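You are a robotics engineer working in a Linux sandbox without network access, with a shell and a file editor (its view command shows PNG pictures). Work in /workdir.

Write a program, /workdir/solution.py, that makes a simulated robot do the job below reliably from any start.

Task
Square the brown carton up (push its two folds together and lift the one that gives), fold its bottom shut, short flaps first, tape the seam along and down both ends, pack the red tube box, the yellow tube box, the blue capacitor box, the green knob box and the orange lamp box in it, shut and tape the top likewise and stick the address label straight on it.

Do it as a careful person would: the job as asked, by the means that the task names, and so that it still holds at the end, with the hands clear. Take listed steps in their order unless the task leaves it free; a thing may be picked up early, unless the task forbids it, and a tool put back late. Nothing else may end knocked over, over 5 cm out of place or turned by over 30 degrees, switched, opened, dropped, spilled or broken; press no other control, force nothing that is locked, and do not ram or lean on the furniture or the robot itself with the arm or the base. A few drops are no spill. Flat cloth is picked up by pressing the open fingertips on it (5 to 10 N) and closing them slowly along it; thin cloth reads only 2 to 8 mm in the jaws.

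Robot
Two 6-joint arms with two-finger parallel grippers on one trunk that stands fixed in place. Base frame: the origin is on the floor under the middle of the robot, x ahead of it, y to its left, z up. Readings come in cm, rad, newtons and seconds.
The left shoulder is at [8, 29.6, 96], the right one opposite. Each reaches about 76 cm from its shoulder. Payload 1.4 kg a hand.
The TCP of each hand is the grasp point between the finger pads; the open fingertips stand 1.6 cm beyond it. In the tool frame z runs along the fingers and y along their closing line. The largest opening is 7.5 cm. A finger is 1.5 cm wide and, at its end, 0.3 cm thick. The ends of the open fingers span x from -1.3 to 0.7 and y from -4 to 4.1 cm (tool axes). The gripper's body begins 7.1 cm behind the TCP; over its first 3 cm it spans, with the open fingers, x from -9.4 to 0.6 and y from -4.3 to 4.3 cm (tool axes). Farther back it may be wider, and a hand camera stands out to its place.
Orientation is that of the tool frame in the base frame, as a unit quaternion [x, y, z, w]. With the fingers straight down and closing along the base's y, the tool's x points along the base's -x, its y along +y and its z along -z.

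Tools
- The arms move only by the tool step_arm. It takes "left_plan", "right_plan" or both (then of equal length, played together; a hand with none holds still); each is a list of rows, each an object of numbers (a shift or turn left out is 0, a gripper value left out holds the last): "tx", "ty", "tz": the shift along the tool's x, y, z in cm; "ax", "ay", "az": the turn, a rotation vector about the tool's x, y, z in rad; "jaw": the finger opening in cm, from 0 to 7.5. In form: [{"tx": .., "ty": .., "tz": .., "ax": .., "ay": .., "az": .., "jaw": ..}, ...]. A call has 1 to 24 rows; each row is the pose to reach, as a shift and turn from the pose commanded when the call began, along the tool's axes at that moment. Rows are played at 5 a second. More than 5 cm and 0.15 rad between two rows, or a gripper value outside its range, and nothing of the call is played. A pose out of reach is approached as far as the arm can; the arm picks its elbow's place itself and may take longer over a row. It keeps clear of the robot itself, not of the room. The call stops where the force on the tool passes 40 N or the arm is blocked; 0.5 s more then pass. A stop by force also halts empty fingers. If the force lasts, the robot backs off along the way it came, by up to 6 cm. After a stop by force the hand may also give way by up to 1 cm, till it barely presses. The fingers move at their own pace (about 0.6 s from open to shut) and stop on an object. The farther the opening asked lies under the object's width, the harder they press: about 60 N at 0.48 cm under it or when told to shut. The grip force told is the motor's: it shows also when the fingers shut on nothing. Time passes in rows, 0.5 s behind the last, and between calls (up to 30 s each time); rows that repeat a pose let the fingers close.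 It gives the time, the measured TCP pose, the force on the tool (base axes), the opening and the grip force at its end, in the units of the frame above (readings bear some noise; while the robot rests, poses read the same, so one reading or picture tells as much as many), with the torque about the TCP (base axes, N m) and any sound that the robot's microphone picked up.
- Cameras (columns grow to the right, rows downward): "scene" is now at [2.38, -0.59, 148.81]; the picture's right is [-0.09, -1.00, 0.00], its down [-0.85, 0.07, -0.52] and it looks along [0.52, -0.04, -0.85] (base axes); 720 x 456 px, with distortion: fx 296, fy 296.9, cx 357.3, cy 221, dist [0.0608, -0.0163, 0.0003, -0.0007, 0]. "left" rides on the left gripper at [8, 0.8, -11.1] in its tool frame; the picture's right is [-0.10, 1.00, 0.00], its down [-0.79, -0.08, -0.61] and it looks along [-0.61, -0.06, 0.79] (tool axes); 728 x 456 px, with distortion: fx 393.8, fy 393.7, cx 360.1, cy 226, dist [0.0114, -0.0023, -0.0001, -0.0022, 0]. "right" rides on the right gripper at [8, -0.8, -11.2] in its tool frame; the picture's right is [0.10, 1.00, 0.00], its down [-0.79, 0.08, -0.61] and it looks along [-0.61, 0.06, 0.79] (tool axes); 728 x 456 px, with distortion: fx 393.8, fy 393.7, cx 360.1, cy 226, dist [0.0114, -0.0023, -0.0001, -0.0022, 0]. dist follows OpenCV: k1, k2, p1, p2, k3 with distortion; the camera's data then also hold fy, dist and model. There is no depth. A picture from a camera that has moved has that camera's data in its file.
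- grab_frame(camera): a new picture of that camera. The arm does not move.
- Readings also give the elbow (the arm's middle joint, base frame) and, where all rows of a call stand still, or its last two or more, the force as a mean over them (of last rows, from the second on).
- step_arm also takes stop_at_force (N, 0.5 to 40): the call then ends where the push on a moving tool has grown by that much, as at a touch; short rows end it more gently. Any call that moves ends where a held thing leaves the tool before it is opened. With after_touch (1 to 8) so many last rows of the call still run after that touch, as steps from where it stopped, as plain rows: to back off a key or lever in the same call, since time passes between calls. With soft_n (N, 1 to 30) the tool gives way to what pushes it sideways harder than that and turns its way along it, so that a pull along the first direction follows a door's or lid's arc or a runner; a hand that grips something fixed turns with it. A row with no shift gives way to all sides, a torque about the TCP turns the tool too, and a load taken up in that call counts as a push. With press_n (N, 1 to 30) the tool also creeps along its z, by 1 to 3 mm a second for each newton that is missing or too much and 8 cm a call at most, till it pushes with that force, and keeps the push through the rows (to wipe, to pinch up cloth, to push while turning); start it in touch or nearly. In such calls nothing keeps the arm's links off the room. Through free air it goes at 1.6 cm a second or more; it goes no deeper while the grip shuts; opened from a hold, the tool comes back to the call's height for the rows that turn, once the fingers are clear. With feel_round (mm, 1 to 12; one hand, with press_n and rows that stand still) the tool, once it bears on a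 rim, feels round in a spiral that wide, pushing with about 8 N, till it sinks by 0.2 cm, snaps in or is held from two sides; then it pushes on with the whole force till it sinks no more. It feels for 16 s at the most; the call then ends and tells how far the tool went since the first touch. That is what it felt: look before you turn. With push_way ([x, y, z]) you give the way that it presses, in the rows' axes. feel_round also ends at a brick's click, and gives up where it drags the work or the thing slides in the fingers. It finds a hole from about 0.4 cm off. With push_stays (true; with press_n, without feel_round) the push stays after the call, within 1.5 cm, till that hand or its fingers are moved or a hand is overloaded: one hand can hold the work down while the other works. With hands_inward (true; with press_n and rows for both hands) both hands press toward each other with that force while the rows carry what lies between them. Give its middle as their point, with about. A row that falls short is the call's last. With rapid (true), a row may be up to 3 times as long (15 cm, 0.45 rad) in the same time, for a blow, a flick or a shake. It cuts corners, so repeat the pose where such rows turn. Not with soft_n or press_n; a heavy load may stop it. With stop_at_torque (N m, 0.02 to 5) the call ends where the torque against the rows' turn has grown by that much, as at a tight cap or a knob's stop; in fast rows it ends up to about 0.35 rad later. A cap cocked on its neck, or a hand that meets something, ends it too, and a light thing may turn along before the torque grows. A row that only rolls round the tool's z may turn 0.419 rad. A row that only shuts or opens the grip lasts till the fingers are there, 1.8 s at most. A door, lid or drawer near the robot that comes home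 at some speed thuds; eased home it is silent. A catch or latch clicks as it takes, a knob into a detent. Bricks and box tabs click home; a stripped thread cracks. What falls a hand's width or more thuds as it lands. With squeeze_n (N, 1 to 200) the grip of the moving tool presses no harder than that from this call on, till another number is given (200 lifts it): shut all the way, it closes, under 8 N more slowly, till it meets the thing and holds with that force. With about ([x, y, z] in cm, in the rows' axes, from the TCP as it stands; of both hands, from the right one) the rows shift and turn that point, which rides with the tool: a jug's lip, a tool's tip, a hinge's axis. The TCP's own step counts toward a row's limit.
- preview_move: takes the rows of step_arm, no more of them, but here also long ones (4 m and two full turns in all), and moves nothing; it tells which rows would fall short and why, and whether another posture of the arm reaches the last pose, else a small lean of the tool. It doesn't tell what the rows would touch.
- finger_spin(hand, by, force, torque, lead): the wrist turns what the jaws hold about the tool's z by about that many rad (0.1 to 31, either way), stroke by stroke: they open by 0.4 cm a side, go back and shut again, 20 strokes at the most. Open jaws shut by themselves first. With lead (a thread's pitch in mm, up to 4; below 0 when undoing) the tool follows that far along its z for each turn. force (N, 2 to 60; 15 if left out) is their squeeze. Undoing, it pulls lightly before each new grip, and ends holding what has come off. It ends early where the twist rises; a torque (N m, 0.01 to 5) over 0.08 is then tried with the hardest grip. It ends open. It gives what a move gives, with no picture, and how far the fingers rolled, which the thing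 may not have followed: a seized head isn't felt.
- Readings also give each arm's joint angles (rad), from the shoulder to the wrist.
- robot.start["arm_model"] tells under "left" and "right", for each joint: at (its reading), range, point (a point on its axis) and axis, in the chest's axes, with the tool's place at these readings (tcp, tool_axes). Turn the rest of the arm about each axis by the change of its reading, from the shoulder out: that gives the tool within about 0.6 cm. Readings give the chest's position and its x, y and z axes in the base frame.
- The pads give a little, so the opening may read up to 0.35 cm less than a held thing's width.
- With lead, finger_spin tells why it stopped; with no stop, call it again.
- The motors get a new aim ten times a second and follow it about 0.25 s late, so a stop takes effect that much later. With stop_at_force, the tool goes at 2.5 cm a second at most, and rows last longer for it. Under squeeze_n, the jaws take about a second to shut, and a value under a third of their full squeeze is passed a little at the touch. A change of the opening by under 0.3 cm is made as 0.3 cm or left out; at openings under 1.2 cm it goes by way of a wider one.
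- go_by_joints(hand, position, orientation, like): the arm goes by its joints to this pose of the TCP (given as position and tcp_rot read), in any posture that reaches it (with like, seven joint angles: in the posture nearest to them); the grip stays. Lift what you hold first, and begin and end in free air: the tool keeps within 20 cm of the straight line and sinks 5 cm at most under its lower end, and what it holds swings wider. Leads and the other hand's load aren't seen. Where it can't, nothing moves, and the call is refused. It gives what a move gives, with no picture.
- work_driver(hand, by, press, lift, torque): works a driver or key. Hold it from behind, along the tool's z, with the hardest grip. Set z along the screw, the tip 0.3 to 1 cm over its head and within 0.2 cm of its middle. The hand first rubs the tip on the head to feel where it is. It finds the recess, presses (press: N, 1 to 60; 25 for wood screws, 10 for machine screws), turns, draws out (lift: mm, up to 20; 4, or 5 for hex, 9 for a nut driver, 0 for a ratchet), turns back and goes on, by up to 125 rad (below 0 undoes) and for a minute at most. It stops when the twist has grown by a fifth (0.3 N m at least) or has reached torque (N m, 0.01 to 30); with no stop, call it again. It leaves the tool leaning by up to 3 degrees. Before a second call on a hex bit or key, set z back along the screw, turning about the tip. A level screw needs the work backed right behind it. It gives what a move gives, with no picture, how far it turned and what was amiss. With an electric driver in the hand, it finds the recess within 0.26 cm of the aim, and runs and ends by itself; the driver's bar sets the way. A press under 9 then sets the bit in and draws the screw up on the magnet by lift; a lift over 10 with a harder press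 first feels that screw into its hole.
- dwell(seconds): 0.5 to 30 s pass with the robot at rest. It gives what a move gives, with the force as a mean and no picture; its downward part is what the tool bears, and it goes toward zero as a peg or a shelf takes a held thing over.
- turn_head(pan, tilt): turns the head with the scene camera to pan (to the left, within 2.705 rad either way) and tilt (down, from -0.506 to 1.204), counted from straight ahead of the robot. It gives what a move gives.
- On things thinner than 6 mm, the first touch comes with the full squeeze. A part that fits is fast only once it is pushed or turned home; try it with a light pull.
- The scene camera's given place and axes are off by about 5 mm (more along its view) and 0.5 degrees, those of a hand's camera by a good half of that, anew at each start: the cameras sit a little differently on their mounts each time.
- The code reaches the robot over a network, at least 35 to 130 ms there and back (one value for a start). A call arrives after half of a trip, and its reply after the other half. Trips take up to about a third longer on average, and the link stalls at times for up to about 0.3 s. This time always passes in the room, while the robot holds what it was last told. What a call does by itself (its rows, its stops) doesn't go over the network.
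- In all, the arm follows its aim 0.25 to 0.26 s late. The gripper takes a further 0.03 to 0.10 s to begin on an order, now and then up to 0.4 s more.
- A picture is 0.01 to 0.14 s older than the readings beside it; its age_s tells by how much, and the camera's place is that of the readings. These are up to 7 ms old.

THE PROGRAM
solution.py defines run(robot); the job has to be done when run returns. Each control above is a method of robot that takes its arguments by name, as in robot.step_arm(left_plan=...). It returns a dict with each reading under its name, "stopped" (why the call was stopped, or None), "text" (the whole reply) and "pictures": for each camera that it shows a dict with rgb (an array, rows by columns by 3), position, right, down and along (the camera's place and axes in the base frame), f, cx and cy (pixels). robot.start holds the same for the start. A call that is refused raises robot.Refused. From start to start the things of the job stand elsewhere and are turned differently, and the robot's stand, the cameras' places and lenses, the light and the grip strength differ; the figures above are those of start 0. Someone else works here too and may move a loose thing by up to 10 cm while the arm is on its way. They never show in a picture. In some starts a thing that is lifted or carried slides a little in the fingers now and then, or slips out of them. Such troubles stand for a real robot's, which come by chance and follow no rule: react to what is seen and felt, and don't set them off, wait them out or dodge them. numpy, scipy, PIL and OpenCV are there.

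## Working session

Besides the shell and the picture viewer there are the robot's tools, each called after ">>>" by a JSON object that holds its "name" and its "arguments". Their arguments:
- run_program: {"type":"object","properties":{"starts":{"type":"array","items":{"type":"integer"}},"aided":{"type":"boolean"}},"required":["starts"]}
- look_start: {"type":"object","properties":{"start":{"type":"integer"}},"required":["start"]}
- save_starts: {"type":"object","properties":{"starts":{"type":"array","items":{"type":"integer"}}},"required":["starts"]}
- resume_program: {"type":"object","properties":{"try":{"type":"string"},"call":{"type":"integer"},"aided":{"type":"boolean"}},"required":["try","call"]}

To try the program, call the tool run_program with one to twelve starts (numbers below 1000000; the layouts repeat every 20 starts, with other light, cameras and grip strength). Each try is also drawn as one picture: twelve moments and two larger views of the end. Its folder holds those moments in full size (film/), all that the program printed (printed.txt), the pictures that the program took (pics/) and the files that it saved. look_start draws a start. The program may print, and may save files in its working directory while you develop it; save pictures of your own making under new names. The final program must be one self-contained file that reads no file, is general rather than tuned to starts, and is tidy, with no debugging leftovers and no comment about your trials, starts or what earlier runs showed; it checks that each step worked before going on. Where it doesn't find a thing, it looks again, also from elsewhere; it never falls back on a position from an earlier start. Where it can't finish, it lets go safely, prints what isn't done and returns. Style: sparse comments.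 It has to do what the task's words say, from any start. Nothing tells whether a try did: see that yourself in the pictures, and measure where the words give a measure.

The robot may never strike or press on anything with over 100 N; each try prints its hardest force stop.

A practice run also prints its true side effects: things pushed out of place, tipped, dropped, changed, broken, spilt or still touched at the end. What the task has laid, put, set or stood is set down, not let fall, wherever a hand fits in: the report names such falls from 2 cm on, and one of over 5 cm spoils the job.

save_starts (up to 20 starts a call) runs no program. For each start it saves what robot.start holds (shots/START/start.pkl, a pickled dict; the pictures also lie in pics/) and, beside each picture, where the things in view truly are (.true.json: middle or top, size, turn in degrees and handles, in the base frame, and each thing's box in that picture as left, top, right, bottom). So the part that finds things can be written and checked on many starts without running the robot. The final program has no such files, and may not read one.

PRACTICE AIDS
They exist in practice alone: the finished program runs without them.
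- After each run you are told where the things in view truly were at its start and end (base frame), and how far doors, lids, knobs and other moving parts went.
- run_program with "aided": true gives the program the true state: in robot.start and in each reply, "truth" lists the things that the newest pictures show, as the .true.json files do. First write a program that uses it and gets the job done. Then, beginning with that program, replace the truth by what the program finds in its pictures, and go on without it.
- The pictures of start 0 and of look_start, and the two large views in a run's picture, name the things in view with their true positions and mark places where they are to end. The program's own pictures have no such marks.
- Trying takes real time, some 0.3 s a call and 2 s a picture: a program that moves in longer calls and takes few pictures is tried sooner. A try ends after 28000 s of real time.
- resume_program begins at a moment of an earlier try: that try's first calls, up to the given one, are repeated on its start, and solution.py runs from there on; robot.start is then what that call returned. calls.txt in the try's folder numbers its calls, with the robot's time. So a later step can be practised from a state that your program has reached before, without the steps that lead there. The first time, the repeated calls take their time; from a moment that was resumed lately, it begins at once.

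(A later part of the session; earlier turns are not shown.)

```bash
cd /workdir; ls; ls src dev; wc -l src/*; cat src/a_geom.py src/b_arm.py
```

```text
__pycache__
dev
old
pics
runs
shots
solution.py
src
start0
tmp
dev:
cal.pkl
chk.py
col.py
crop.py
devlib.py
dry.py
dry2.py
e1.py
e10.py
e11.py
e12.py
e13.py
e14.py
e15.py
e16.py
e17.py
e18.py
e19.py
e2.py
e20.py
e21.py
e22.py
e23.py
e24.py
e25.py
e26.py
e27.py
e28.py
e29.py
e3.py
e30.py
e31.py
e32.py
e33.py
e34.py
e35.py
e36.py
e37.py
e38.py
e39.py
e4.py
e40.py
e41.py
e42.py
e43.py
e44.py
e45.py
e5.py
e6.py
e7.py
e8.py
e9.py
ed.py
env.py
explib.py
fit1.py
fit2.py
fit3.py
gunlib.py
kin.py
lg.sh
mk.sh
model.py
mont.py
scan.py
tr.py
vis.py

src:
a_geom.py
b_arm.py
c_sight.py
d_job.py
e_run.py
  125 src/a_geom.py
  288 src/b_arm.py
  357 src/c_sight.py
  786 src/d_job.py
   14 src/e_run.py
 1570 total
import copy
from dataclasses import dataclass, replace

import cv2
import numpy as np
from scipy.ndimage import map_coordinates
from scipy.optimize import least_squares
from scipy.spatial.transform import Rotation

X, Y, Z = np.eye(3)
DOWN = np.diag([-1.0, 1.0, -1.0])
TIP = 1.6
TABLE = 74.0


class Failed(Exception):
    pass


def vec(*v):
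    return np.array(v, float)


def unit(v):
    return np.asarray(v, float) / np.linalg.norm(v)


def turn(v):
    return Rotation.from_rotvec(v).as_matrix()


def rotvec(R):
    return Rotation.from_matrix(R).as_rotvec()


def rx(deg):
    c, s = np.cos(np.radians(deg)), np.sin(np.radians(deg))
    return np.array([[1, 0, 0], [0, c, -s], [0, s, c]])


def ry(deg):
    c, s = np.cos(np.radians(deg)), np.sin(np.radians(deg))
    return np.array([[c, 0, s], [0, 1, 0], [-s, 0, c]])


def rz(deg):
    c, s = np.cos(np.radians(deg)), np.sin(np.radians(deg))
    return np.array([[c, -s, 0], [s, c, 0], [0, 0, 1]])


def axes(z, x=None, y=None):
    """Frame with this z and the nearest x or y."""
    z = unit(z)
    if x is not None:
        y = unit(np.cross(z, x))
    x = unit(np.cross(y, z))
    return np.column_stack([x, np.cross(z, x), z])


def wrap(deg, period=360):
    return (deg + period / 2) % period - period / 2


def tip(point, R):
    """Tool pose that puts the fingertips at a point."""
    return np.asarray(point, float) - TIP * R[:, 2], R


def compose(a, b):
    return a[0] + a[1] @ b[0], a[1] @ b[1]


def inverse(pose):
    return -pose[1].T @ pose[0], pose[1].T


def raised(pose, cm):
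    return pose[0] + cm * Z, pose[1]


def blend(a, b, share):
    return a[0] + (b[0] - a[0]) * share, turn(rotvec(b[1] @ a[1].T) * share) @ a[1]


def heading(R):
    return np.degrees(np.arctan2(R[1, 0], R[0, 0]))


def block(x, y, yaw, half_x, half_y, height=0):
    """An upright block on the table: centre, axes and half sizes."""
    return vec(x, y, TABLE + height / 2), rz(yaw), vec(half_x, half_y, height / 2)


def apart(a, b):
    """Gap between two blocks, seen from above."""
    (P, R, h), (Q, S, k) = a, b
    ways = np.vstack([unit(v * vec(1, 1, 0)) for v in (R[:, 0], R[:, 1], S[:, 0], S[:, 1])])
    return (np.abs(ways @ (P - Q)) - np.abs(ways @ R) @ h - np.abs(ways @ S) @ k).max()


def cuboid(xs, ys, zs):
    return np.array([[x, y, z] for x in xs for y in ys for z in zs], float)


def cylinder(x, y, radius, zs):
    return np.array([[x + radius * np.cos(a), y + radius * np.sin(a), z] for a in np.arange(24) * np.pi / 12 for z in zs])


def placed(pose, points):
    return pose[0] + points @ pose[1].T


def around(pose, points):
    """The block round some points of a pose's frame."""
    low, high = points.min(0), points.max(0)
    return placed(pose, (low + high) / 2), pose[1], (high - low) / 2


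def corners_of(solid):
    return placed(solid, cuboid(*zip(-solid[2], solid[2])))


def steps(a, b, n):
    """n values from a (left out) to b."""
    return list(np.linspace(a, b, n + 1)[1:])


# ---------------------------------------------------------------- arms

UPPER, FORE, BEND, WRIST = 26.4, 25.225, 0.2404, 7.38
HAND = vec(4.4, 0, 16.68)
LIMITS = np.array([[-2.58, 3.01], [-1.53, 2.05], [0.45, 3.05], [-1.535, 1.535], [0.04, 3.10], [-2.059, 2.059]])
SPARE = 0.035
FRICTION = np.radians([0.38, 1.35, 1.0, 1.15, 1.25, 1.15])
DROOP = np.radians([0, -0.15, -0.2, 0, 0, 0])
STIFFNESS = vec(80, 80, 80, 10, 10, 10)
FINGER = np.array([[-0.3, 0.2, 0.9, 0.8], [-1.3, 0.4, -1.3, 1.6], [-1.5, 0.6, -4, 1.9], [-4.8, 0.6, -4.5, 1.9]])
PALM = np.array([[x, y, -8, 2.4] for x in (-1.4, -7.4) for y in (-2.4, 2.4)] + [[-4.4, 0, -12, 3.3], [-4.4, 0, -15, 3.3]]
                + [[9, 0, -12.3, 2.3], [5, 0, -13, 1.4], [1.5, 0, -13, 1.4]])
HOME = vec(0, -0.6, 1.9, 0.6, 1.57, 0)


class Arm:
    """Joint angles are as read; poses are true ones, that is, corrected by offset and bias."""

    def __init__(self, side):
        self.side = side
        self.sign = -1 if side == 'left' else 1
        self.base = vec(6, -30 * self.sign, 96)
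        self.offset, self.bias = np.zeros(6), np.zeros(3)
        self.trim = np.zeros(6)
        self.way = np.zeros(6)
        self.load = self.weight = self.cargo = None
        self.busy = False
        self.held = np.zeros((0, 4))

    def chain(self, q):
        s, d = self.sign, np.degrees(q)
        R1 = rz(s * d[0])
        shoulder = self.base + 2 * R1[:, 0]
        elbow = shoulder + UPPER * R1 @ ry(d[1])[:, 2]
        pitch = elbow + FORE * R1 @ ry(d[1] + d[2] - np.degrees(BEND))[:, 2]
        R4 = R1 @ ry(d[1] + d[2] + d[3])
        wrist = pitch + WRIST * R4[:, 2]
        R = R4 @ rx(s * (d[4] - 90)) @ rz(s * d[5])
        points = np.array([self.base, shoulder, elbow, pitch, wrist, wrist])
        spins = np.array([s * Z, R1[:, 1], R1[:, 1], R1[:, 1], s * R4[:, 0], s * R[:, 2]])
        return wrist + R @ HAND, R, points, spins

    def pose(self, q=None):
        P, R = self.chain((self.q if q is None else q) + self.offset)[:2]
        return P + self.bias, R

    def solve(self, P, R):
        """Joints for a pose and their least distance from a limit (negative: out of reach)."""
        s = self.sign
        w = P - R @ HAND - self.base - self.bias
        yaw = np.arctan2(w[1], w[0])
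        M = rz(-np.degrees(yaw)) @ R
        lean = np.arctan2(M[0, 2], M[2, 2])
        r, h = np.hypot(w[0], w[1]) - 2 - WRIST * np.sin(lean), w[2] - WRIST * np.cos(lean)
        c = (r * r + h * h - UPPER ** 2 - FORE ** 2) / (2 * UPPER * FORE)
        bend = np.arccos(np.clip(c, -1, 1))
        q2 = np.arctan2(r, h) - np.arctan2(FORE * np.sin(bend), UPPER + FORE * np.cos(bend))
        q4 = wrap(lean - q2 - bend - BEND, 2 * np.pi)
        q = vec(s * yaw, q2, bend + BEND, q4, np.pi / 2 - s * np.arcsin(np.clip(M[1, 2], -1, 1)),
                s * np.arctan2(M[1, 0], M[1, 1])) - self.offset
        return q, min((q - LIMITS[:, 0]).min(), (LIMITS[:, 1] - q).min()) - max(0, c - 1)

    def joints(self, P, R):
        """Joints for a pose; at a limit the fingertips keep their place and the hand leans a little."""
        q, room = self.solve(P, R)
        if room > SPARE:
            return q

        def miss(q):
            P1, R1 = self.pose(q)
            return np.r_[P1 - P + TIP * (R1 - R)[:, 2], 3 * rotvec(R1 @ R.T)]
        low, high = LIMITS[:, 0] + SPARE, LIMITS[:, 1] - SPARE
        fit = least_squares(miss, np.clip(q, low + 1e-6, high - 1e-6), bounds=(low, high), ftol=1e-4)
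        if np.linalg.norm(fit.fun) > 0.6:
            raise Failed(f'the {self.side} hand cannot reach {np.round(P)}')
        return fit.x

    def balls(self, q):
        """Centres and radii of balls that cover the arm and what it holds."""
        P, R, (_, _, elbow, pitch, wrist, _), spins = self.chain(q + self.offset)
        fingers = [FINGER * vec(1, s, 1, 1) + vec(0, s * self.width / 2, 0, 0) for s in (-1, 1)]
        hand = np.vstack(fingers + [PALM, self.held])
        knee = pitch + turn(BEND * spins[2]) @ (elbow - pitch)
        motor = -self.sign * spins[4]
        links = np.vstack([elbow, np.linspace(knee, pitch, 6), (pitch + wrist) / 2 + 3 * motor, np.linspace(wrist, wrist + 6 * motor, 3)])
        return np.vstack([P + hand[:, :3] @ R.T, links]) + self.bias, np.r_[hand[:, 3], [4.5] * 7, [3.6] * 4]

    def hand(self, swing, lean, roll=0):
        """Leans the fingers forward, swings them inward and rolls them, mirrored for the two arms."""
        return rz(self.sign * swing) @ ry(-lean) @ rz(self.sign * roll) @ DOWN

    def yielding(self, q, force, point):
        """How far the joints give while the tool exerts a force at a point of its own frame."""
        P, R, points, spins = self.chain(q + self.offset)
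        return (np.cross(P + R @ point - points, force) * spins).sum(1) / 100 / STIFFNESS

    def command(self, q):
        """Motor aim that brings the joints to q against friction and load."""
        step = q - self.goal
        self.way = np.where(np.abs(step) > 5e-4, np.sign(step), self.way)
        self.goal = q
        aim = q + FRICTION * self.way + DROOP + self.trim
        for load in (self.load, self.weight):
            if load is not None:
                aim = aim + self.yielding(q, *load)
        return np.clip(aim, LIMITS[:, 0] - vec(0, 0, 0.1, 0, 0, 0), LIMITS[:, 1])

    def read(self, reply):
        k = self.side + '_'
        self.q = np.delete(reply[k + 'joint angles'], 2)
        self.force = np.array(reply[k + 'contact_force'])
        self.width = reply[k + 'grip_width']

    def rest(self):
        self.aim, self.goal = self.q.copy(), self.q.copy()
        self.way, self.trim = np.zeros(6), np.zeros(6)

    @property
    def target(self):
        return self.pose(self.goal)

    @property
    def tip(self):
        P, R = self.pose()
        return P + TIP * R[:, 2]


class Body:
    def __init__(self, robot):
        self.robot = robot
        self.left, self.right = self.arms = Arm('left'), Arm('right')
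        self.room = {'platform': (vec(0, 0, 80), np.eye(3), vec(17.5, 43.5, 6.3)),
                     'mast': (vec(-3, 0, 125), np.eye(3), vec(4, 4, 40)),
                     'table': (vec(60, 0, TABLE - 10), np.eye(3), vec(50, 70, 10))}
        self.heard = ''
        self.note(robot.start)
        for arm in self.arms:
            arm.rest()

    def note(self, reply):
        for arm in self.arms:
            arm.read(reply)
        self.heard += ''.join(line for line in reply['text'].splitlines() if line.startswith('heard'))
        return reply

    def drive(self, aims, jaws=None, **options):
        """Plays lists of motor aims."""
        n = max(map(len, aims.values()))
        rows = {arm: [arm.aim] for arm in aims}
        for k in range(n):
            ends = {arm: (rows[arm][-1], a[min(k, len(a) - 1)]) for arm, a in aims.items()}
            parts = 1
            for arm, (a, b) in ends.items():
                (P0, R0), (P1, R1) = arm.chain(a)[:2], arm.chain(b)[:2]
                parts = max(parts, int(np.linalg.norm(P1 - P0) / 4.7) + 1,
                            int(np.linalg.norm(rotvec(R0.T @ R1)) / 0.143) + 1)
            for arm, (a, b) in ends.items():
                rows[arm] += steps(a, b, parts)
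        for first in range(1, len(next(iter(rows.values()))), 24):
            plans = {}
            for arm, qs in rows.items():
                start = inverse(arm.chain(arm.aim)[:2])
                plan = plans[arm.side + '_plan'] = []
                for q in qs[first:first + 24]:
                    P, R = compose(start, arm.chain(q)[:2])
                    plan.append(dict(zip(('tx', 'ty', 'tz', 'ax', 'ay', 'az'), np.r_[P, rotvec(R)].tolist())))
                    if jaws and arm in jaws:
                        plan[-1]['jaw'] = float(jaws[arm])
                    arm.aim = q
            stopped = self.note(self.robot.step_arm(**plans, **options))['stopped']
            if stopped:
                for arm in self.arms:
                    arm.rest()
                raise Failed(stopped)

    def track(self, frames, jaws=None, at=vec(0, 0, TIP), **options):
        """Plays one frame a row; a frame gives for each arm a pose and the force to exert at a tool point."""
        joints = [{arm: arm.joints(*pose) for arm, (pose, _) in frame.items()} for frame in frames]
        aims = {arm: [] for arm in frames[0]}
        for frame, qs in zip(frames, joints):
            for arm, (_, force) in frame.items():
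                arm.load = None if force is None else (force, at)
                aims[arm].append(arm.command(qs[arm]))
        self.drive(aims, jaws, **options)

    def glide(self, goals, speed=2.0, jaws=None, **options):
        """Straight lines to poses, at about speed cm a row and without any force."""
        starts = {arm: arm.target for arm in goals}
        n = 1 + int(max(max(np.linalg.norm(goals[arm][0] - P) / speed,
                            np.linalg.norm(rotvec(goals[arm][1] @ R.T)) / min(0.12, 0.06 * speed))
                        for arm, (P, R) in starts.items()))
        self.track([{arm: (blend(starts[arm], goals[arm], s), None) for arm in goals} for s in steps(0, 1, n)],
                   jaws, **options)

    def move(self, arm, *poses, **options):
        for pose in poses:
            self.glide({arm: pose}, **options)

    def shift(self, arm, by, **options):
        P, R = arm.target
        self.glide({arm: (P + by, R)}, **options)

    def press(self, forces, rows=5, at=vec(0, 0, TIP)):
        """Changes the forces that the hands exert where they stand."""
        old = {arm: arm.load[0] if arm.load else np.zeros(3) for arm in forces}
        self.track([{arm: (arm.target, old[arm] + (force - old[arm]) * s) for arm, force in forces.items()}
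                    for s in steps(0, 1, rows)], at=at)

    def settle(self, *arms, rounds=2):
        """Removes what is left of the joints' lag, in free air."""
        for _ in range(rounds):
            aims = {}
            for arm in arms:
                miss = arm.goal - arm.q
                off = np.abs(miss) > np.radians([0.08, 0.12, 0.12, 0.25, 0.3, 0.6])
                if off.any():
                    arm.trim = arm.trim + miss * off * np.where(miss * arm.way < 0, 0.5, 1)
                    arm.way = np.where(off, np.sign(miss), arm.way)
                    aims[arm] = [arm.command(arm.goal)]
            if aims:
                self.drive(aims)

    def jaws(self, openings, **options):
        self.drive({arm: [arm.aim] for arm in openings}, openings, **options)

    def wait(self, seconds):
        self.note(self.robot.dwell(seconds=seconds))

    def gauge(self, arm, without=()):
        """A function that tells how far the arm is from everything else at given joints."""
        centres, frames, halves = map(np.array, zip(*(v for k, v in self.room.items() if k not in without)))
        other = self.left if arm is self.right else self.right
        others, sizes = other.balls(other.goal)

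        def clearance(q):
            points, radii = arm.balls(q)
            d = np.abs((points - centres[:, None]) @ frames) - halves[:, None]
            to_blocks = np.linalg.norm(np.maximum(d, 0), axis=2) + np.minimum(d.max(2), 0)
            to_other = np.linalg.norm(points - others[:, None], axis=2) - sizes[:, None]
            return (np.vstack([to_blocks, to_other]) - radii).min()
        return clearance

    def route(self, arm, goal):
        """Joint angles along a clear way to the goal."""
        clearance, start = self.gauge(arm), arm.goal
        first, last = clearance(start), clearance(goal)

        def line(a, b):
            return steps(a, b, int(np.abs(b - a) @ vec(12, 11, 9, 7, 6, 5)) + 1)

        def clear(q):
            return clearance(q) > min(3, first - 0.3 + 4 * np.abs(q - start).sum(), last - 0.3 + 4 * np.abs(q - goal).sum())

        rng = np.random.default_rng(0)
        for spread in (0, 0.15, 0.3, 0.3, 0.5, 0.5, 0.8, 0.8):
            ways = []
            for k in range(150 if spread else 1):
                vias = np.array([start, goal] if k % 2 else [(start + goal) / 2])
                vias = np.clip(vias + spread * rng.normal(size=vias.shape) * vec(0.6, 0.7, 0.8, 1, 1, 1),
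                               LIMITS[:, 0] + 0.12, LIMITS[:, 1] - 0.12)
                stops = [start, *vias, goal]
                if all(map(clear, vias)):
                    ways.append([q for a, b in zip(stops, stops[1:]) for q in line(a, b)])
            for way in sorted(ways, key=len):
                if all(map(clear, way[1::3] + way[2::3] + way[::3])):
                    return way
        raise Failed(f'no clear way for the {arm.side} arm')

    def travel(self, arm, goal, jaw=None):
        """Takes an arm to a pose or to joint angles, round whatever is in the way."""
        goal = arm.joints(*goal) if isinstance(goal, tuple) else goal
        arm.trim, arm.load = np.zeros(6), None
        if jaw is not None and jaw < arm.width - 0.3:
            self.jaws({arm: jaw})
        if np.abs(goal - arm.goal).max() > 1e-3:
            self.drive({arm: [arm.command(q) for q in self.route(arm, goal)]})
        if jaw is not None and jaw > arm.width + 0.3:
            self.jaws({arm: jaw})

    def jump(self, arm, q):
        """Goes by joints, which also fixes the commanded pose absolutely."""
        P, R = arm.chain(q)[:2]
        self.note(self.robot.go_by_joints(hand=arm.side, position=P.tolist(), like=np.insert(q, 2, 0).tolist(),
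                                          orientation=Rotation.from_matrix(R).as_quat().tolist()))
        arm.rest()
        arm.aim = q.copy()
```

```bash
cd /workdir; cat src/c_sight.py
```

```text
# ---------------------------------------------------------------- things

LONG, SHORT, FLAP = 12.2, 8.6, 8.5
MIDDLE = {'flat': 74.5, 'lying': 82.7, 'inverted': 87.6, 'upright': 79.4}
FOLDS = 11.8, -28.8
BOXES = {'red': vec(10, 4, 4), 'yellow': vec(10, 4, 4), 'blue': vec(7, 4.5, 3), 'green': vec(7, 5, 3.2), 'orange': vec(6.5, 3.5, 3)}
TABLE_HALF = vec(33.2, 52.3)


@dataclass(frozen=True)
class Carton:
    """x runs across and y along the seam; flaps counts those that stand up."""
    stance: str
    x: float
    y: float
    yaw: float
    flaps: int = 0

    @property
    def base(self):
        return vec(self.x, self.y, TABLE), rz(self.yaw)

    @property
    def middle(self):
        return vec(self.x, self.y, MIDDLE[self.stance])

    @property
    def frame(self):
        """At the height of the upper hinges."""
        return self.middle + 5.05 * Z, rz(self.yaw)

    @property
    def shape(self):
        top = self.frame[0][2] - TABLE
        if self.stance == 'flat':
            parts = [cuboid([-13.3, 13.3], FOLDS, [0, 1.1])]
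        elif self.stance == 'lying':
            parts = [cuboid([-13.5, 13.5], [-LONG, LONG], [0, 2 * SHORT])]
        else:
            parts = [cuboid([-SHORT, SHORT], [-LONG, LONG], [0, top + FLAP * (self.flaps == 4)])]
            parts += [cuboid([x], [-LONG, LONG], [top - 1, top + FLAP]) for x in (-SHORT, SHORT) if self.flaps == 2]
        return [('brown', part) for part in parts]

    @property
    def block(self):
        return around(self.base, np.vstack([part for _, part in self.shape]))

    def at(self, point, R):
        return compose(self.frame, tip(point, R))

    def push(self, point, R, force):
        return self.at(point, R), rz(self.yaw) @ force

    def toward(self, other, share):
        x, y, yaw = vec(self.x, self.y, self.yaw) * (1 - share) + vec(other.x, other.y, other.yaw) * share
        return replace(self, x=x, y=y, yaw=yaw)

    def near(self, other, cm, degrees):
        return np.hypot(self.x - other.x, self.y - other.y) < cm and abs(self.yaw - other.yaw) < degrees


# Tinted convex parts, height of the origin, widest turn, and the least agreement that counts as seen.
THINGS = {
    'card': ([('pale', np.array([[x, y, z] for x, z in ((0, 0), (15.4, 26.6)) for y in (-21.2, 21.2)]))], 0, 40, 0.3),
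    'table': ([('pale', cuboid(*zip(-TABLE_HALF, TABLE_HALF), [0]))], 0, 8, 0.2),
    'gun': ([('tape', cylinder(0, 0, 5.15, [-2, 2.8])), ('red', cylinder(0, 0, 3.6, [2.8])),
             ('red', cuboid([-18.55, -6.2], [-3.85, -1.95], [-1.35, 1.35]))], 2.9, 180, 0.4),
    'label': ([('bright', cuboid([-5.7, 5.7], [-3.8, 3.8], [0]))], 7.5, 90, 0.45),
    'carton': (Carton('flat', 0, 0, 0).shape, 0, 180, 0.4),
    'paper': ([('brown', cylinder(0, 0, 6.2, [0, 30]))], 0, 0, 0.15),
    **{name: ([(name, cuboid(*zip(-size / 2, size / 2)))], size[2] / 2, 90, 0.35) for name, size in BOXES.items()}}


# ---------------------------------------------------------------- sight

CALIBRATION_POSES = np.array([[0.15, -0.38, 2.71, -0.28, 1.71, -1.86], [0.73, -0.15, 1.56, 1.25, 2.34, -1.25],
                              [0.35, -0.1, 1.6, 1.35, 1.57, 0.2], [-0.38, -0.57, 2.45, 0.78, 0.35, 1.18],
                              [-0.05, 0.26, 1.39, 1.02, 0.67, 1.64], [-0.45, -0.7, 2.21, 1.26, 0.35, 1.28]])
HANGING = vec(0.2, 0.2, 1.65, 1.29, 1.57, 0.2)
TINTS = {'red': (8, 25, 0.45), 'orange': (54, 12, 0.6), 'yellow': (80, 12, 0.65), 'green': (144, 35, 0.35),
         'blue': (243, 45, 0.28), 'brown': (55, 60, 0.22), 'tape': (55, 60, 0.53)}
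PLATFORM, RAIL = cuboid([-10, 17.7], [-43.5, 43.5], [82, 86.3]), cuboid([-9.4, 0.6], [-5.3, 5.3], [-6, -10])
JAW = np.vstack([cuboid([-0.9, 0.5], [0, 0.5], [1.75]), cuboid([-8.7, 0.6], [0, 2.4], [-5.5, -7])])


def soft(x):
    return np.clip(0.5 + x / 2, 0, 1)


def white_of(rgb):
    colours = cv2.blur(rgb, (5, 5)).reshape(-1, 3)
    low, high = np.percentile(colours.min(1), [88, 96])
    return np.median(colours[(colours.min(1) >= low) & (colours.min(1) <= high)], 0)


class Camera:
    def __init__(self, name, arm=None):
        self.name, self.arm = name, arm
        self.skew, self.white = np.zeros(6), None


class View:
    """A picture, whose camera's place follows the calibration."""

    def __init__(self, picture, camera):
        self.rgb, self.camera, self.arm = picture['rgb'], camera, camera.arm
        self.lens = np.array([[picture['f'], 0, picture['cx']], [0, picture['fy'], picture['cy']], [0, 0, 1]])
        self.dist = np.array(picture['dist'], float)
        U, _, V = np.linalg.svd(np.column_stack([picture['right'], picture['down'], picture['along']]))
        self.mount, self.play = (np.array(picture['position']), U @ V), np.zeros(6)
        if self.arm:
            self.q = self.arm.q
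            self.mount = compose(inverse(self.arm.chain(self.q)[:2]), self.mount)
        self.clear, self.maps = np.ones(self.rgb.shape[:2], np.uint8), {}
        self.settle()

    def settle(self):
        self.pose = compose(self.mount, (self.camera.skew[:3], turn(self.camera.skew[3:])))
        if self.arm:
            self.pose = compose(self.arm.pose(self.q + self.play), self.pose)

    def rays(self, pixels):
        """Unit rays in the camera's own axes."""
        flat = cv2.undistortPoints(np.reshape(pixels, (-1, 1, 2)).astype(float), self.lens, self.dist)[:, 0]
        rays = np.c_[flat, np.ones(len(flat))]
        return rays / np.linalg.norm(rays, axis=1, keepdims=True)

    def pixels(self, points):
        x, y, z = np.moveaxis((points - self.pose[0]) @ self.pose[1], -1, 0)
        x, y = np.clip(x / np.maximum(z, 0.1), -5, 5), np.clip(y / np.maximum(z, 0.1), -5, 5)
        k1, k2, p1, p2, k3 = self.dist
        r = np.minimum(x * x + y * y, 2.5)
        gain = 1 + r * (k1 + r * (k2 + r * k3))
        u, v = x * gain + 2 * p1 * x * y + p2 * (r + 2 * x * x), y * gain + 2 * p2 * x * y + p1 * (r + 2 * y * y)
        return np.stack([u, v], -1) * self.lens.diagonal()[:2] + self.lens[:2, 2]

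    def cover(self, corners):
        """The pixels that a convex solid covers."""
        mask = np.zeros(self.clear.shape, np.uint8)
        between = np.linspace(corners, corners[:, None], 7).reshape(-1, 3)
        ahead = between[(between - self.pose[0]) @ self.pose[1][:, 2] > 1]
        if len(ahead):
            cv2.fillConvexPoly(mask, cv2.convexHull(self.pixels(ahead).round().astype(np.int32)), 1)
        return mask

    def without(self, *solids, within=None):
        """The same view, blind to these solids and to all outside another."""
        view = copy.copy(self)
        view.clear = self.clear * (1 if within is None else self.cover(within))
        for corners in solids:
            view.clear *= 1 - self.cover(corners)
        return view

    def map(self, tint):
        """1 where the picture has this tint, 0 where it has not."""
        if tint not in self.maps:
            rgb = cv2.GaussianBlur(self.rgb.astype(np.float32), (0, 0), 0.7)
            r, g, b = np.moveaxis(np.log((rgb + 4) / (self.camera.white + 4)), -1, 0)
            strength, hue = np.hypot(r - g, g - b), np.degrees(np.arctan2(g - b, r - g))
            if tint == 'pale':
                share = soft((0.25 - strength) / 0.1) * soft((g + 1.1) / 0.2)
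            elif tint == 'bright':
                share = soft((b + 0.4) / 0.4)
            elif tint == 'lit':
                share = soft(g / 2)
            else:
                middle, width, least = TINTS[tint]
                share = soft((strength / least - 1) / 0.4) * soft((1 - np.abs(wrap(hue - middle)) / width) / 0.3)
            self.maps[tint] = share
        return self.maps[tint]

    def sample(self, tint, pixels):
        """The tint's share at these pixels, and whether they are in sight."""
        where = np.moveaxis(pixels[..., ::-1], -1, 0)
        return map_coordinates(self.map(tint), where, order=1), map_coordinates(self.clear, where, order=0)

    def outline(self, corners, count=48):
        """Points round a convex solid's silhouette, their outward normals in the picture, and its polygon."""
        pixels = self.pixels(corners).astype(np.float32)
        ring = cv2.convexHull(pixels, returnPoints=False)[:, 0]
        ring = np.r_[ring, ring[0]]
        sides, spans = np.diff(pixels[ring], axis=0), np.diff(corners[ring], axis=0)
        way = np.r_[0, np.linalg.norm(spans, axis=1).cumsum()]
        place = np.interp((np.arange(count) + 0.5) / count * way[-1], way, np.arange(len(ring)))
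        k = np.minimum(place.astype(int), len(spans) - 1)
        normals = sides[k, ::-1] * vec(1, -1) / (np.linalg.norm(sides[k], axis=1, keepdims=True) + 1e-6)
        return corners[ring[k]] + (place - k)[:, None] * spans[k], normals, pixels[ring]

    def agreement(self, shape, pose, shifts=np.zeros((1, 3)), margin=0.5):
        """How well a shape's outlines part their tints from the rest, for each shift of the pose: 1 at best."""
        outlines, contrasts = [(tint, *self.outline(placed(pose, corners))) for tint, corners in shape], []
        for tint, points, normals, own in outlines:
            across = normals * max(1.2, margin * self.lens[0, 0] / np.linalg.norm(points.mean(0) - self.pose[0]))
            free = np.ones(len(points), bool)
            for polygon in (polygon for same, _, _, polygon in outlines if same == tint and polygon is not own):
                free &= [cv2.pointPolygonTest(polygon, pixel, False) < 0 for pixel in (self.pixels(points) + across).tolist()]
            pixels = self.pixels(points[free] + shifts[:, None])
            (inner, outer), seen = self.sample(tint, np.array([pixels - across[free], pixels + across[free]]))
            contrasts.append((inner - outer) * seen.min(0))
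        return np.hstack(contrasts).mean(1)

    def fit(self, shape, pose, reach, swing, step=1.2):
        """Shifts a pose in its xy plane by up to reach and turns it by up to swing; gives the best and its agreement."""
        radius = max(np.linalg.norm(corners[:, :2], axis=1).max() for _, corners in shape)
        while step > 0.04:
            line = np.linspace(-reach, reach, 2 * int(np.ceil(reach / step)) + 1)
            shifts = cuboid(line, line, [0]) @ pose[1].T
            turns = np.linspace(-swing, swing, 2 * int(np.ceil(np.radians(swing) * radius / step)) + 1)
            scores = np.array([self.agreement(shape, (pose[0], pose[1] @ rz(a)), shifts, 0.8 * step) for a in turns])
            k, n = np.unravel_index(scores.argmax(), scores.shape)
            pose = pose[0] + shifts[n], pose[1] @ rz(turns[k])
            reach, swing, step = 1.2 * step, min(swing, np.degrees(1.2 * step / radius)), 0.4 * step
        return pose, self.agreement(shape, pose)[0]

    def features(self):
        grey = cv2.cvtColor(self.rgb, cv2.COLOR_RGB2GRAY)
        keys, marks = cv2.SIFT_create(1500, contrastThreshold=0.015, enable_precise_upscale=True).detectAndCompute(grey, None)
        return self.rays([k.pt for k in keys]), np.sqrt(marks / marks.sum(1, keepdims=True))


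def match(views):
    """Rays that two views have in common: the views' numbers and the rays in each."""
    found, rows = [view.features() for view in views], []
    for i, (rays, marks) in enumerate(found):
        for j, (other_rays, other_marks) in enumerate(found[:i]):
            likeness = marks @ other_marks.T
            second, first = np.sqrt(np.maximum(2 - 2 * np.sort(likeness, 1)[:, -2:].T, 0))
            best = likeness.argmax(1)
            good = np.flatnonzero((first < 0.75 * second) & (likeness.argmax(0)[best] == np.arange(len(best))))
            rows += [np.r_[i, j, rays[k], other_rays[best[k]]] for k in good if np.linalg.norm(rays[k] - other_rays[best[k]]) > 0.03]
    rows = np.array(rows)
    return rows[:, 0].astype(int), rows[:, 1].astype(int), rows[:, 2:5], rows[:, 5:]


def adjust(views, cameras):
    """Finds the joints' offsets and the cameras' skews at which matching rays meet; gives the points where they do."""
    i, j, a, b = match(views)
    unknowns = [(view.play, np.radians([0.1, 0.1, 0.1, 0.22, 0.22, 0.22])) for view in views if view.arm]
    for camera in cameras:
        unknowns.append((camera.skew, np.repeat([0.3, 0.006], 3) * (0.6 if camera.arm else 1)))
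        if camera.arm:
            unknowns += [(camera.arm.offset, np.radians([0.3, 0.3, 0.3, 3, 3, 3])), (camera.arm.bias, np.full(3, 0.25))]

    def rays(w):
        for values, spread in unknowns:
            values[:], w = w[:len(values)] * spread, w[len(values):]
        for arm in (camera.arm for camera in cameras if camera.arm):
            arm.bias += arm.chain(HANGING)[0] - arm.chain(HANGING + arm.offset)[0]
        for view in views:
            view.settle()
        places, frames = map(np.array, zip(*(view.pose for view in views)))
        return places[i], places[j] - places[i], np.einsum('nij,nj->ni', frames[i], a), np.einsum('nij,nj->ni', frames[j], b)

    def misses(w):
        _, base, u, v = rays(w)
        m, n = np.cross(base, u), np.cross(base, v)
        return (m * v).sum(1) / np.sqrt((m * m + n * n).sum(1))
    w, pair = np.zeros(sum(len(values) for values, _ in unknowns)), i * len(views) + j
    for scale in (0.05, 0.03, 0.02, 0.01, 0.005, 0.003, 0.002, 0.0015):
        miss = misses(w)
        slopes = np.column_stack([(misses(w + 1e-3 * e) - miss) / 1e-3 for e in np.eye(len(w))])
        for _ in range(4):
            miss = misses(w)
            weight = 1 / (1 + (miss / scale) ** 2) ** 2
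            weight = weight / (1 + np.bincount(pair, weight)[pair] / 30) / min(scale, 0.005) ** 2
            w = w - np.linalg.solve(slopes.T * weight @ slopes + np.eye(len(w)), slopes.T * weight @ miss + w)
    met = np.abs(misses(w)) < 0.002
    place, base, u, v = rays(w)
    normal = np.cross(u, v)
    square = (normal * normal).sum(1)
    return (place + u * ((np.cross(base, v) * normal).sum(1) / square)[:, None])[met & (square > 0.06)]


class Sight:
    def __init__(self, body):
        self.body = body
        self.cameras = {None: Camera('scene'), **{arm: Camera(arm.side, arm) for arm in body.arms}}
        self.poses, self.shapes = {}, {name: thing[0] for name, thing in THINGS.items()}

    def shoot(self, arm=None):
        """A new view from a hand, or from the head, blind to the robot's own parts."""
        body, camera = self.body, self.cameras[arm]
        view = View(body.note(body.robot.grab_frame(camera=camera.name))['pictures'][camera.name], camera)
        if arm:
            fingers = [(JAW + Y * arm.width / 2) * vec(1, s, 1) for s in (-1, 1)]
            return view.without(PLATFORM, *(placed(arm.pose(), part) for part in (RAIL, *fingers)))
        for other in body.arms:
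            for centre, radius in zip(*other.balls(other.q)):
                depth = (centre - view.pose[0]) @ view.pose[1][:, 2]
                if depth > 5:
                    cv2.circle(view.clear, view.pixels(centre).astype(int).tolist(), int(1.2 * radius * view.lens[0, 0] / depth), 0, -1)
        return view.without(PLATFORM)

    def sweep(self):
        """Views from the head, then from the hands on all sides."""
        body = self.body
        yield self.shoot()
        for arm in (arm for arm in body.arms if not arm.busy):
            for q in CALIBRATION_POSES:
                if body.gauge(arm)(q) > 0:
                    body.travel(arm, q, jaw=0)
                    yield self.shoot(arm)
            body.travel(arm, HOME)

    def calibrate(self):
        """Learns how the joints and cameras really stand; gives the views taken for it."""
        views = list(self.sweep())
        for camera in self.cameras.values():
            camera.white = np.median([white_of(view.rgb) for view in views if view.camera is camera], 0)
        adjust(views, self.cameras.values())
        return views

    def measure(self, name, view, reach=None):
        """A thing's pose and its agreement: within reach of where it was, or else anywhere on the table."""
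        shape, level, swing, _ = THINGS[name]
        table = self.poses.get('table')
        view = view.without(*(placed(pose, corners) for other, pose in self.poses.items()
                              if other not in (name, 'table', *BOXES) for _, corners in self.shapes[other]),
                            within=table and placed(table, cuboid(*zip(-TABLE_HALF - 3, TABLE_HALF + 3), [0, 9])))
        if reach:
            pose, step = self.poses[name], 1.2
        else:
            eye, along = view.pose[0], view.pose[1][:, 2]
            ahead = eye + along * (eye[2] - TABLE) / max(-along[2], 0.6)
            pose, reach, step = (vec(*ahead[:2], TABLE + level), rz(0)), 54, 1.4 if name in BOXES else 2
        if name == 'gun':
            pose, reach, step = view.fit(shape[:2], pose, reach, 0)[0], 1.2, 1.2
        return view.fit(shape, pose, reach, swing, step)

    def spot(self, name, views, reach=None):
        """Notes a thing's pose from the first view that shows it; tells whether one did."""
        for view in views:
            pose, score = self.measure(name, view, reach)
            if score > THINGS[name][3]:
                self.poses[name] = pose
                return True
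        return False

    def flat_carton(self, views):
        """Tells the carton's ends apart by the slots between its flaps."""
        poses = [self.poses['carton'], compose(self.poses['carton'], (sum(FOLDS) * Y, rz(180)))]
        lines = cuboid(np.r_[-12:-6, 7:13], np.arange(-6, -4, 0.2), [1.1]).reshape(12, -1, 3)
        light, seen = views[0].sample('lit', views[0].pixels(np.array([placed(pose, lines) for pose in poses])))
        P, R = poses[((light * seen).sum(1) / (seen.sum(1) + 1e-6)).min(1).argmin()]
        return Carton('flat', P[0], P[1], heading(R))

    def carton(self, view, guess, reach=6, swing=25):
        (P, R), score = view.fit(guess.shape, guess.base, reach, swing)
        return replace(guess, x=P[0], y=P[1], yaw=guess.yaw + wrap(heading(R) - guess.yaw)), score

    def gun_grip(self, arm, grip):
        """The grip as it is now; the gun can only shift and turn between the pads."""
        shape = [(tint, corners @ rx(90)) for tint, corners in self.shapes['gun'][1:]]
        pose, score = self.shoot(arm).fit(shape, compose(compose(arm.pose(), inverse(grip)), (0 * Z, rx(90))), 2, 12, 0.4)
        return compose(inverse(compose(pose, (0 * Z, rx(-90)))), arm.pose()), score
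```

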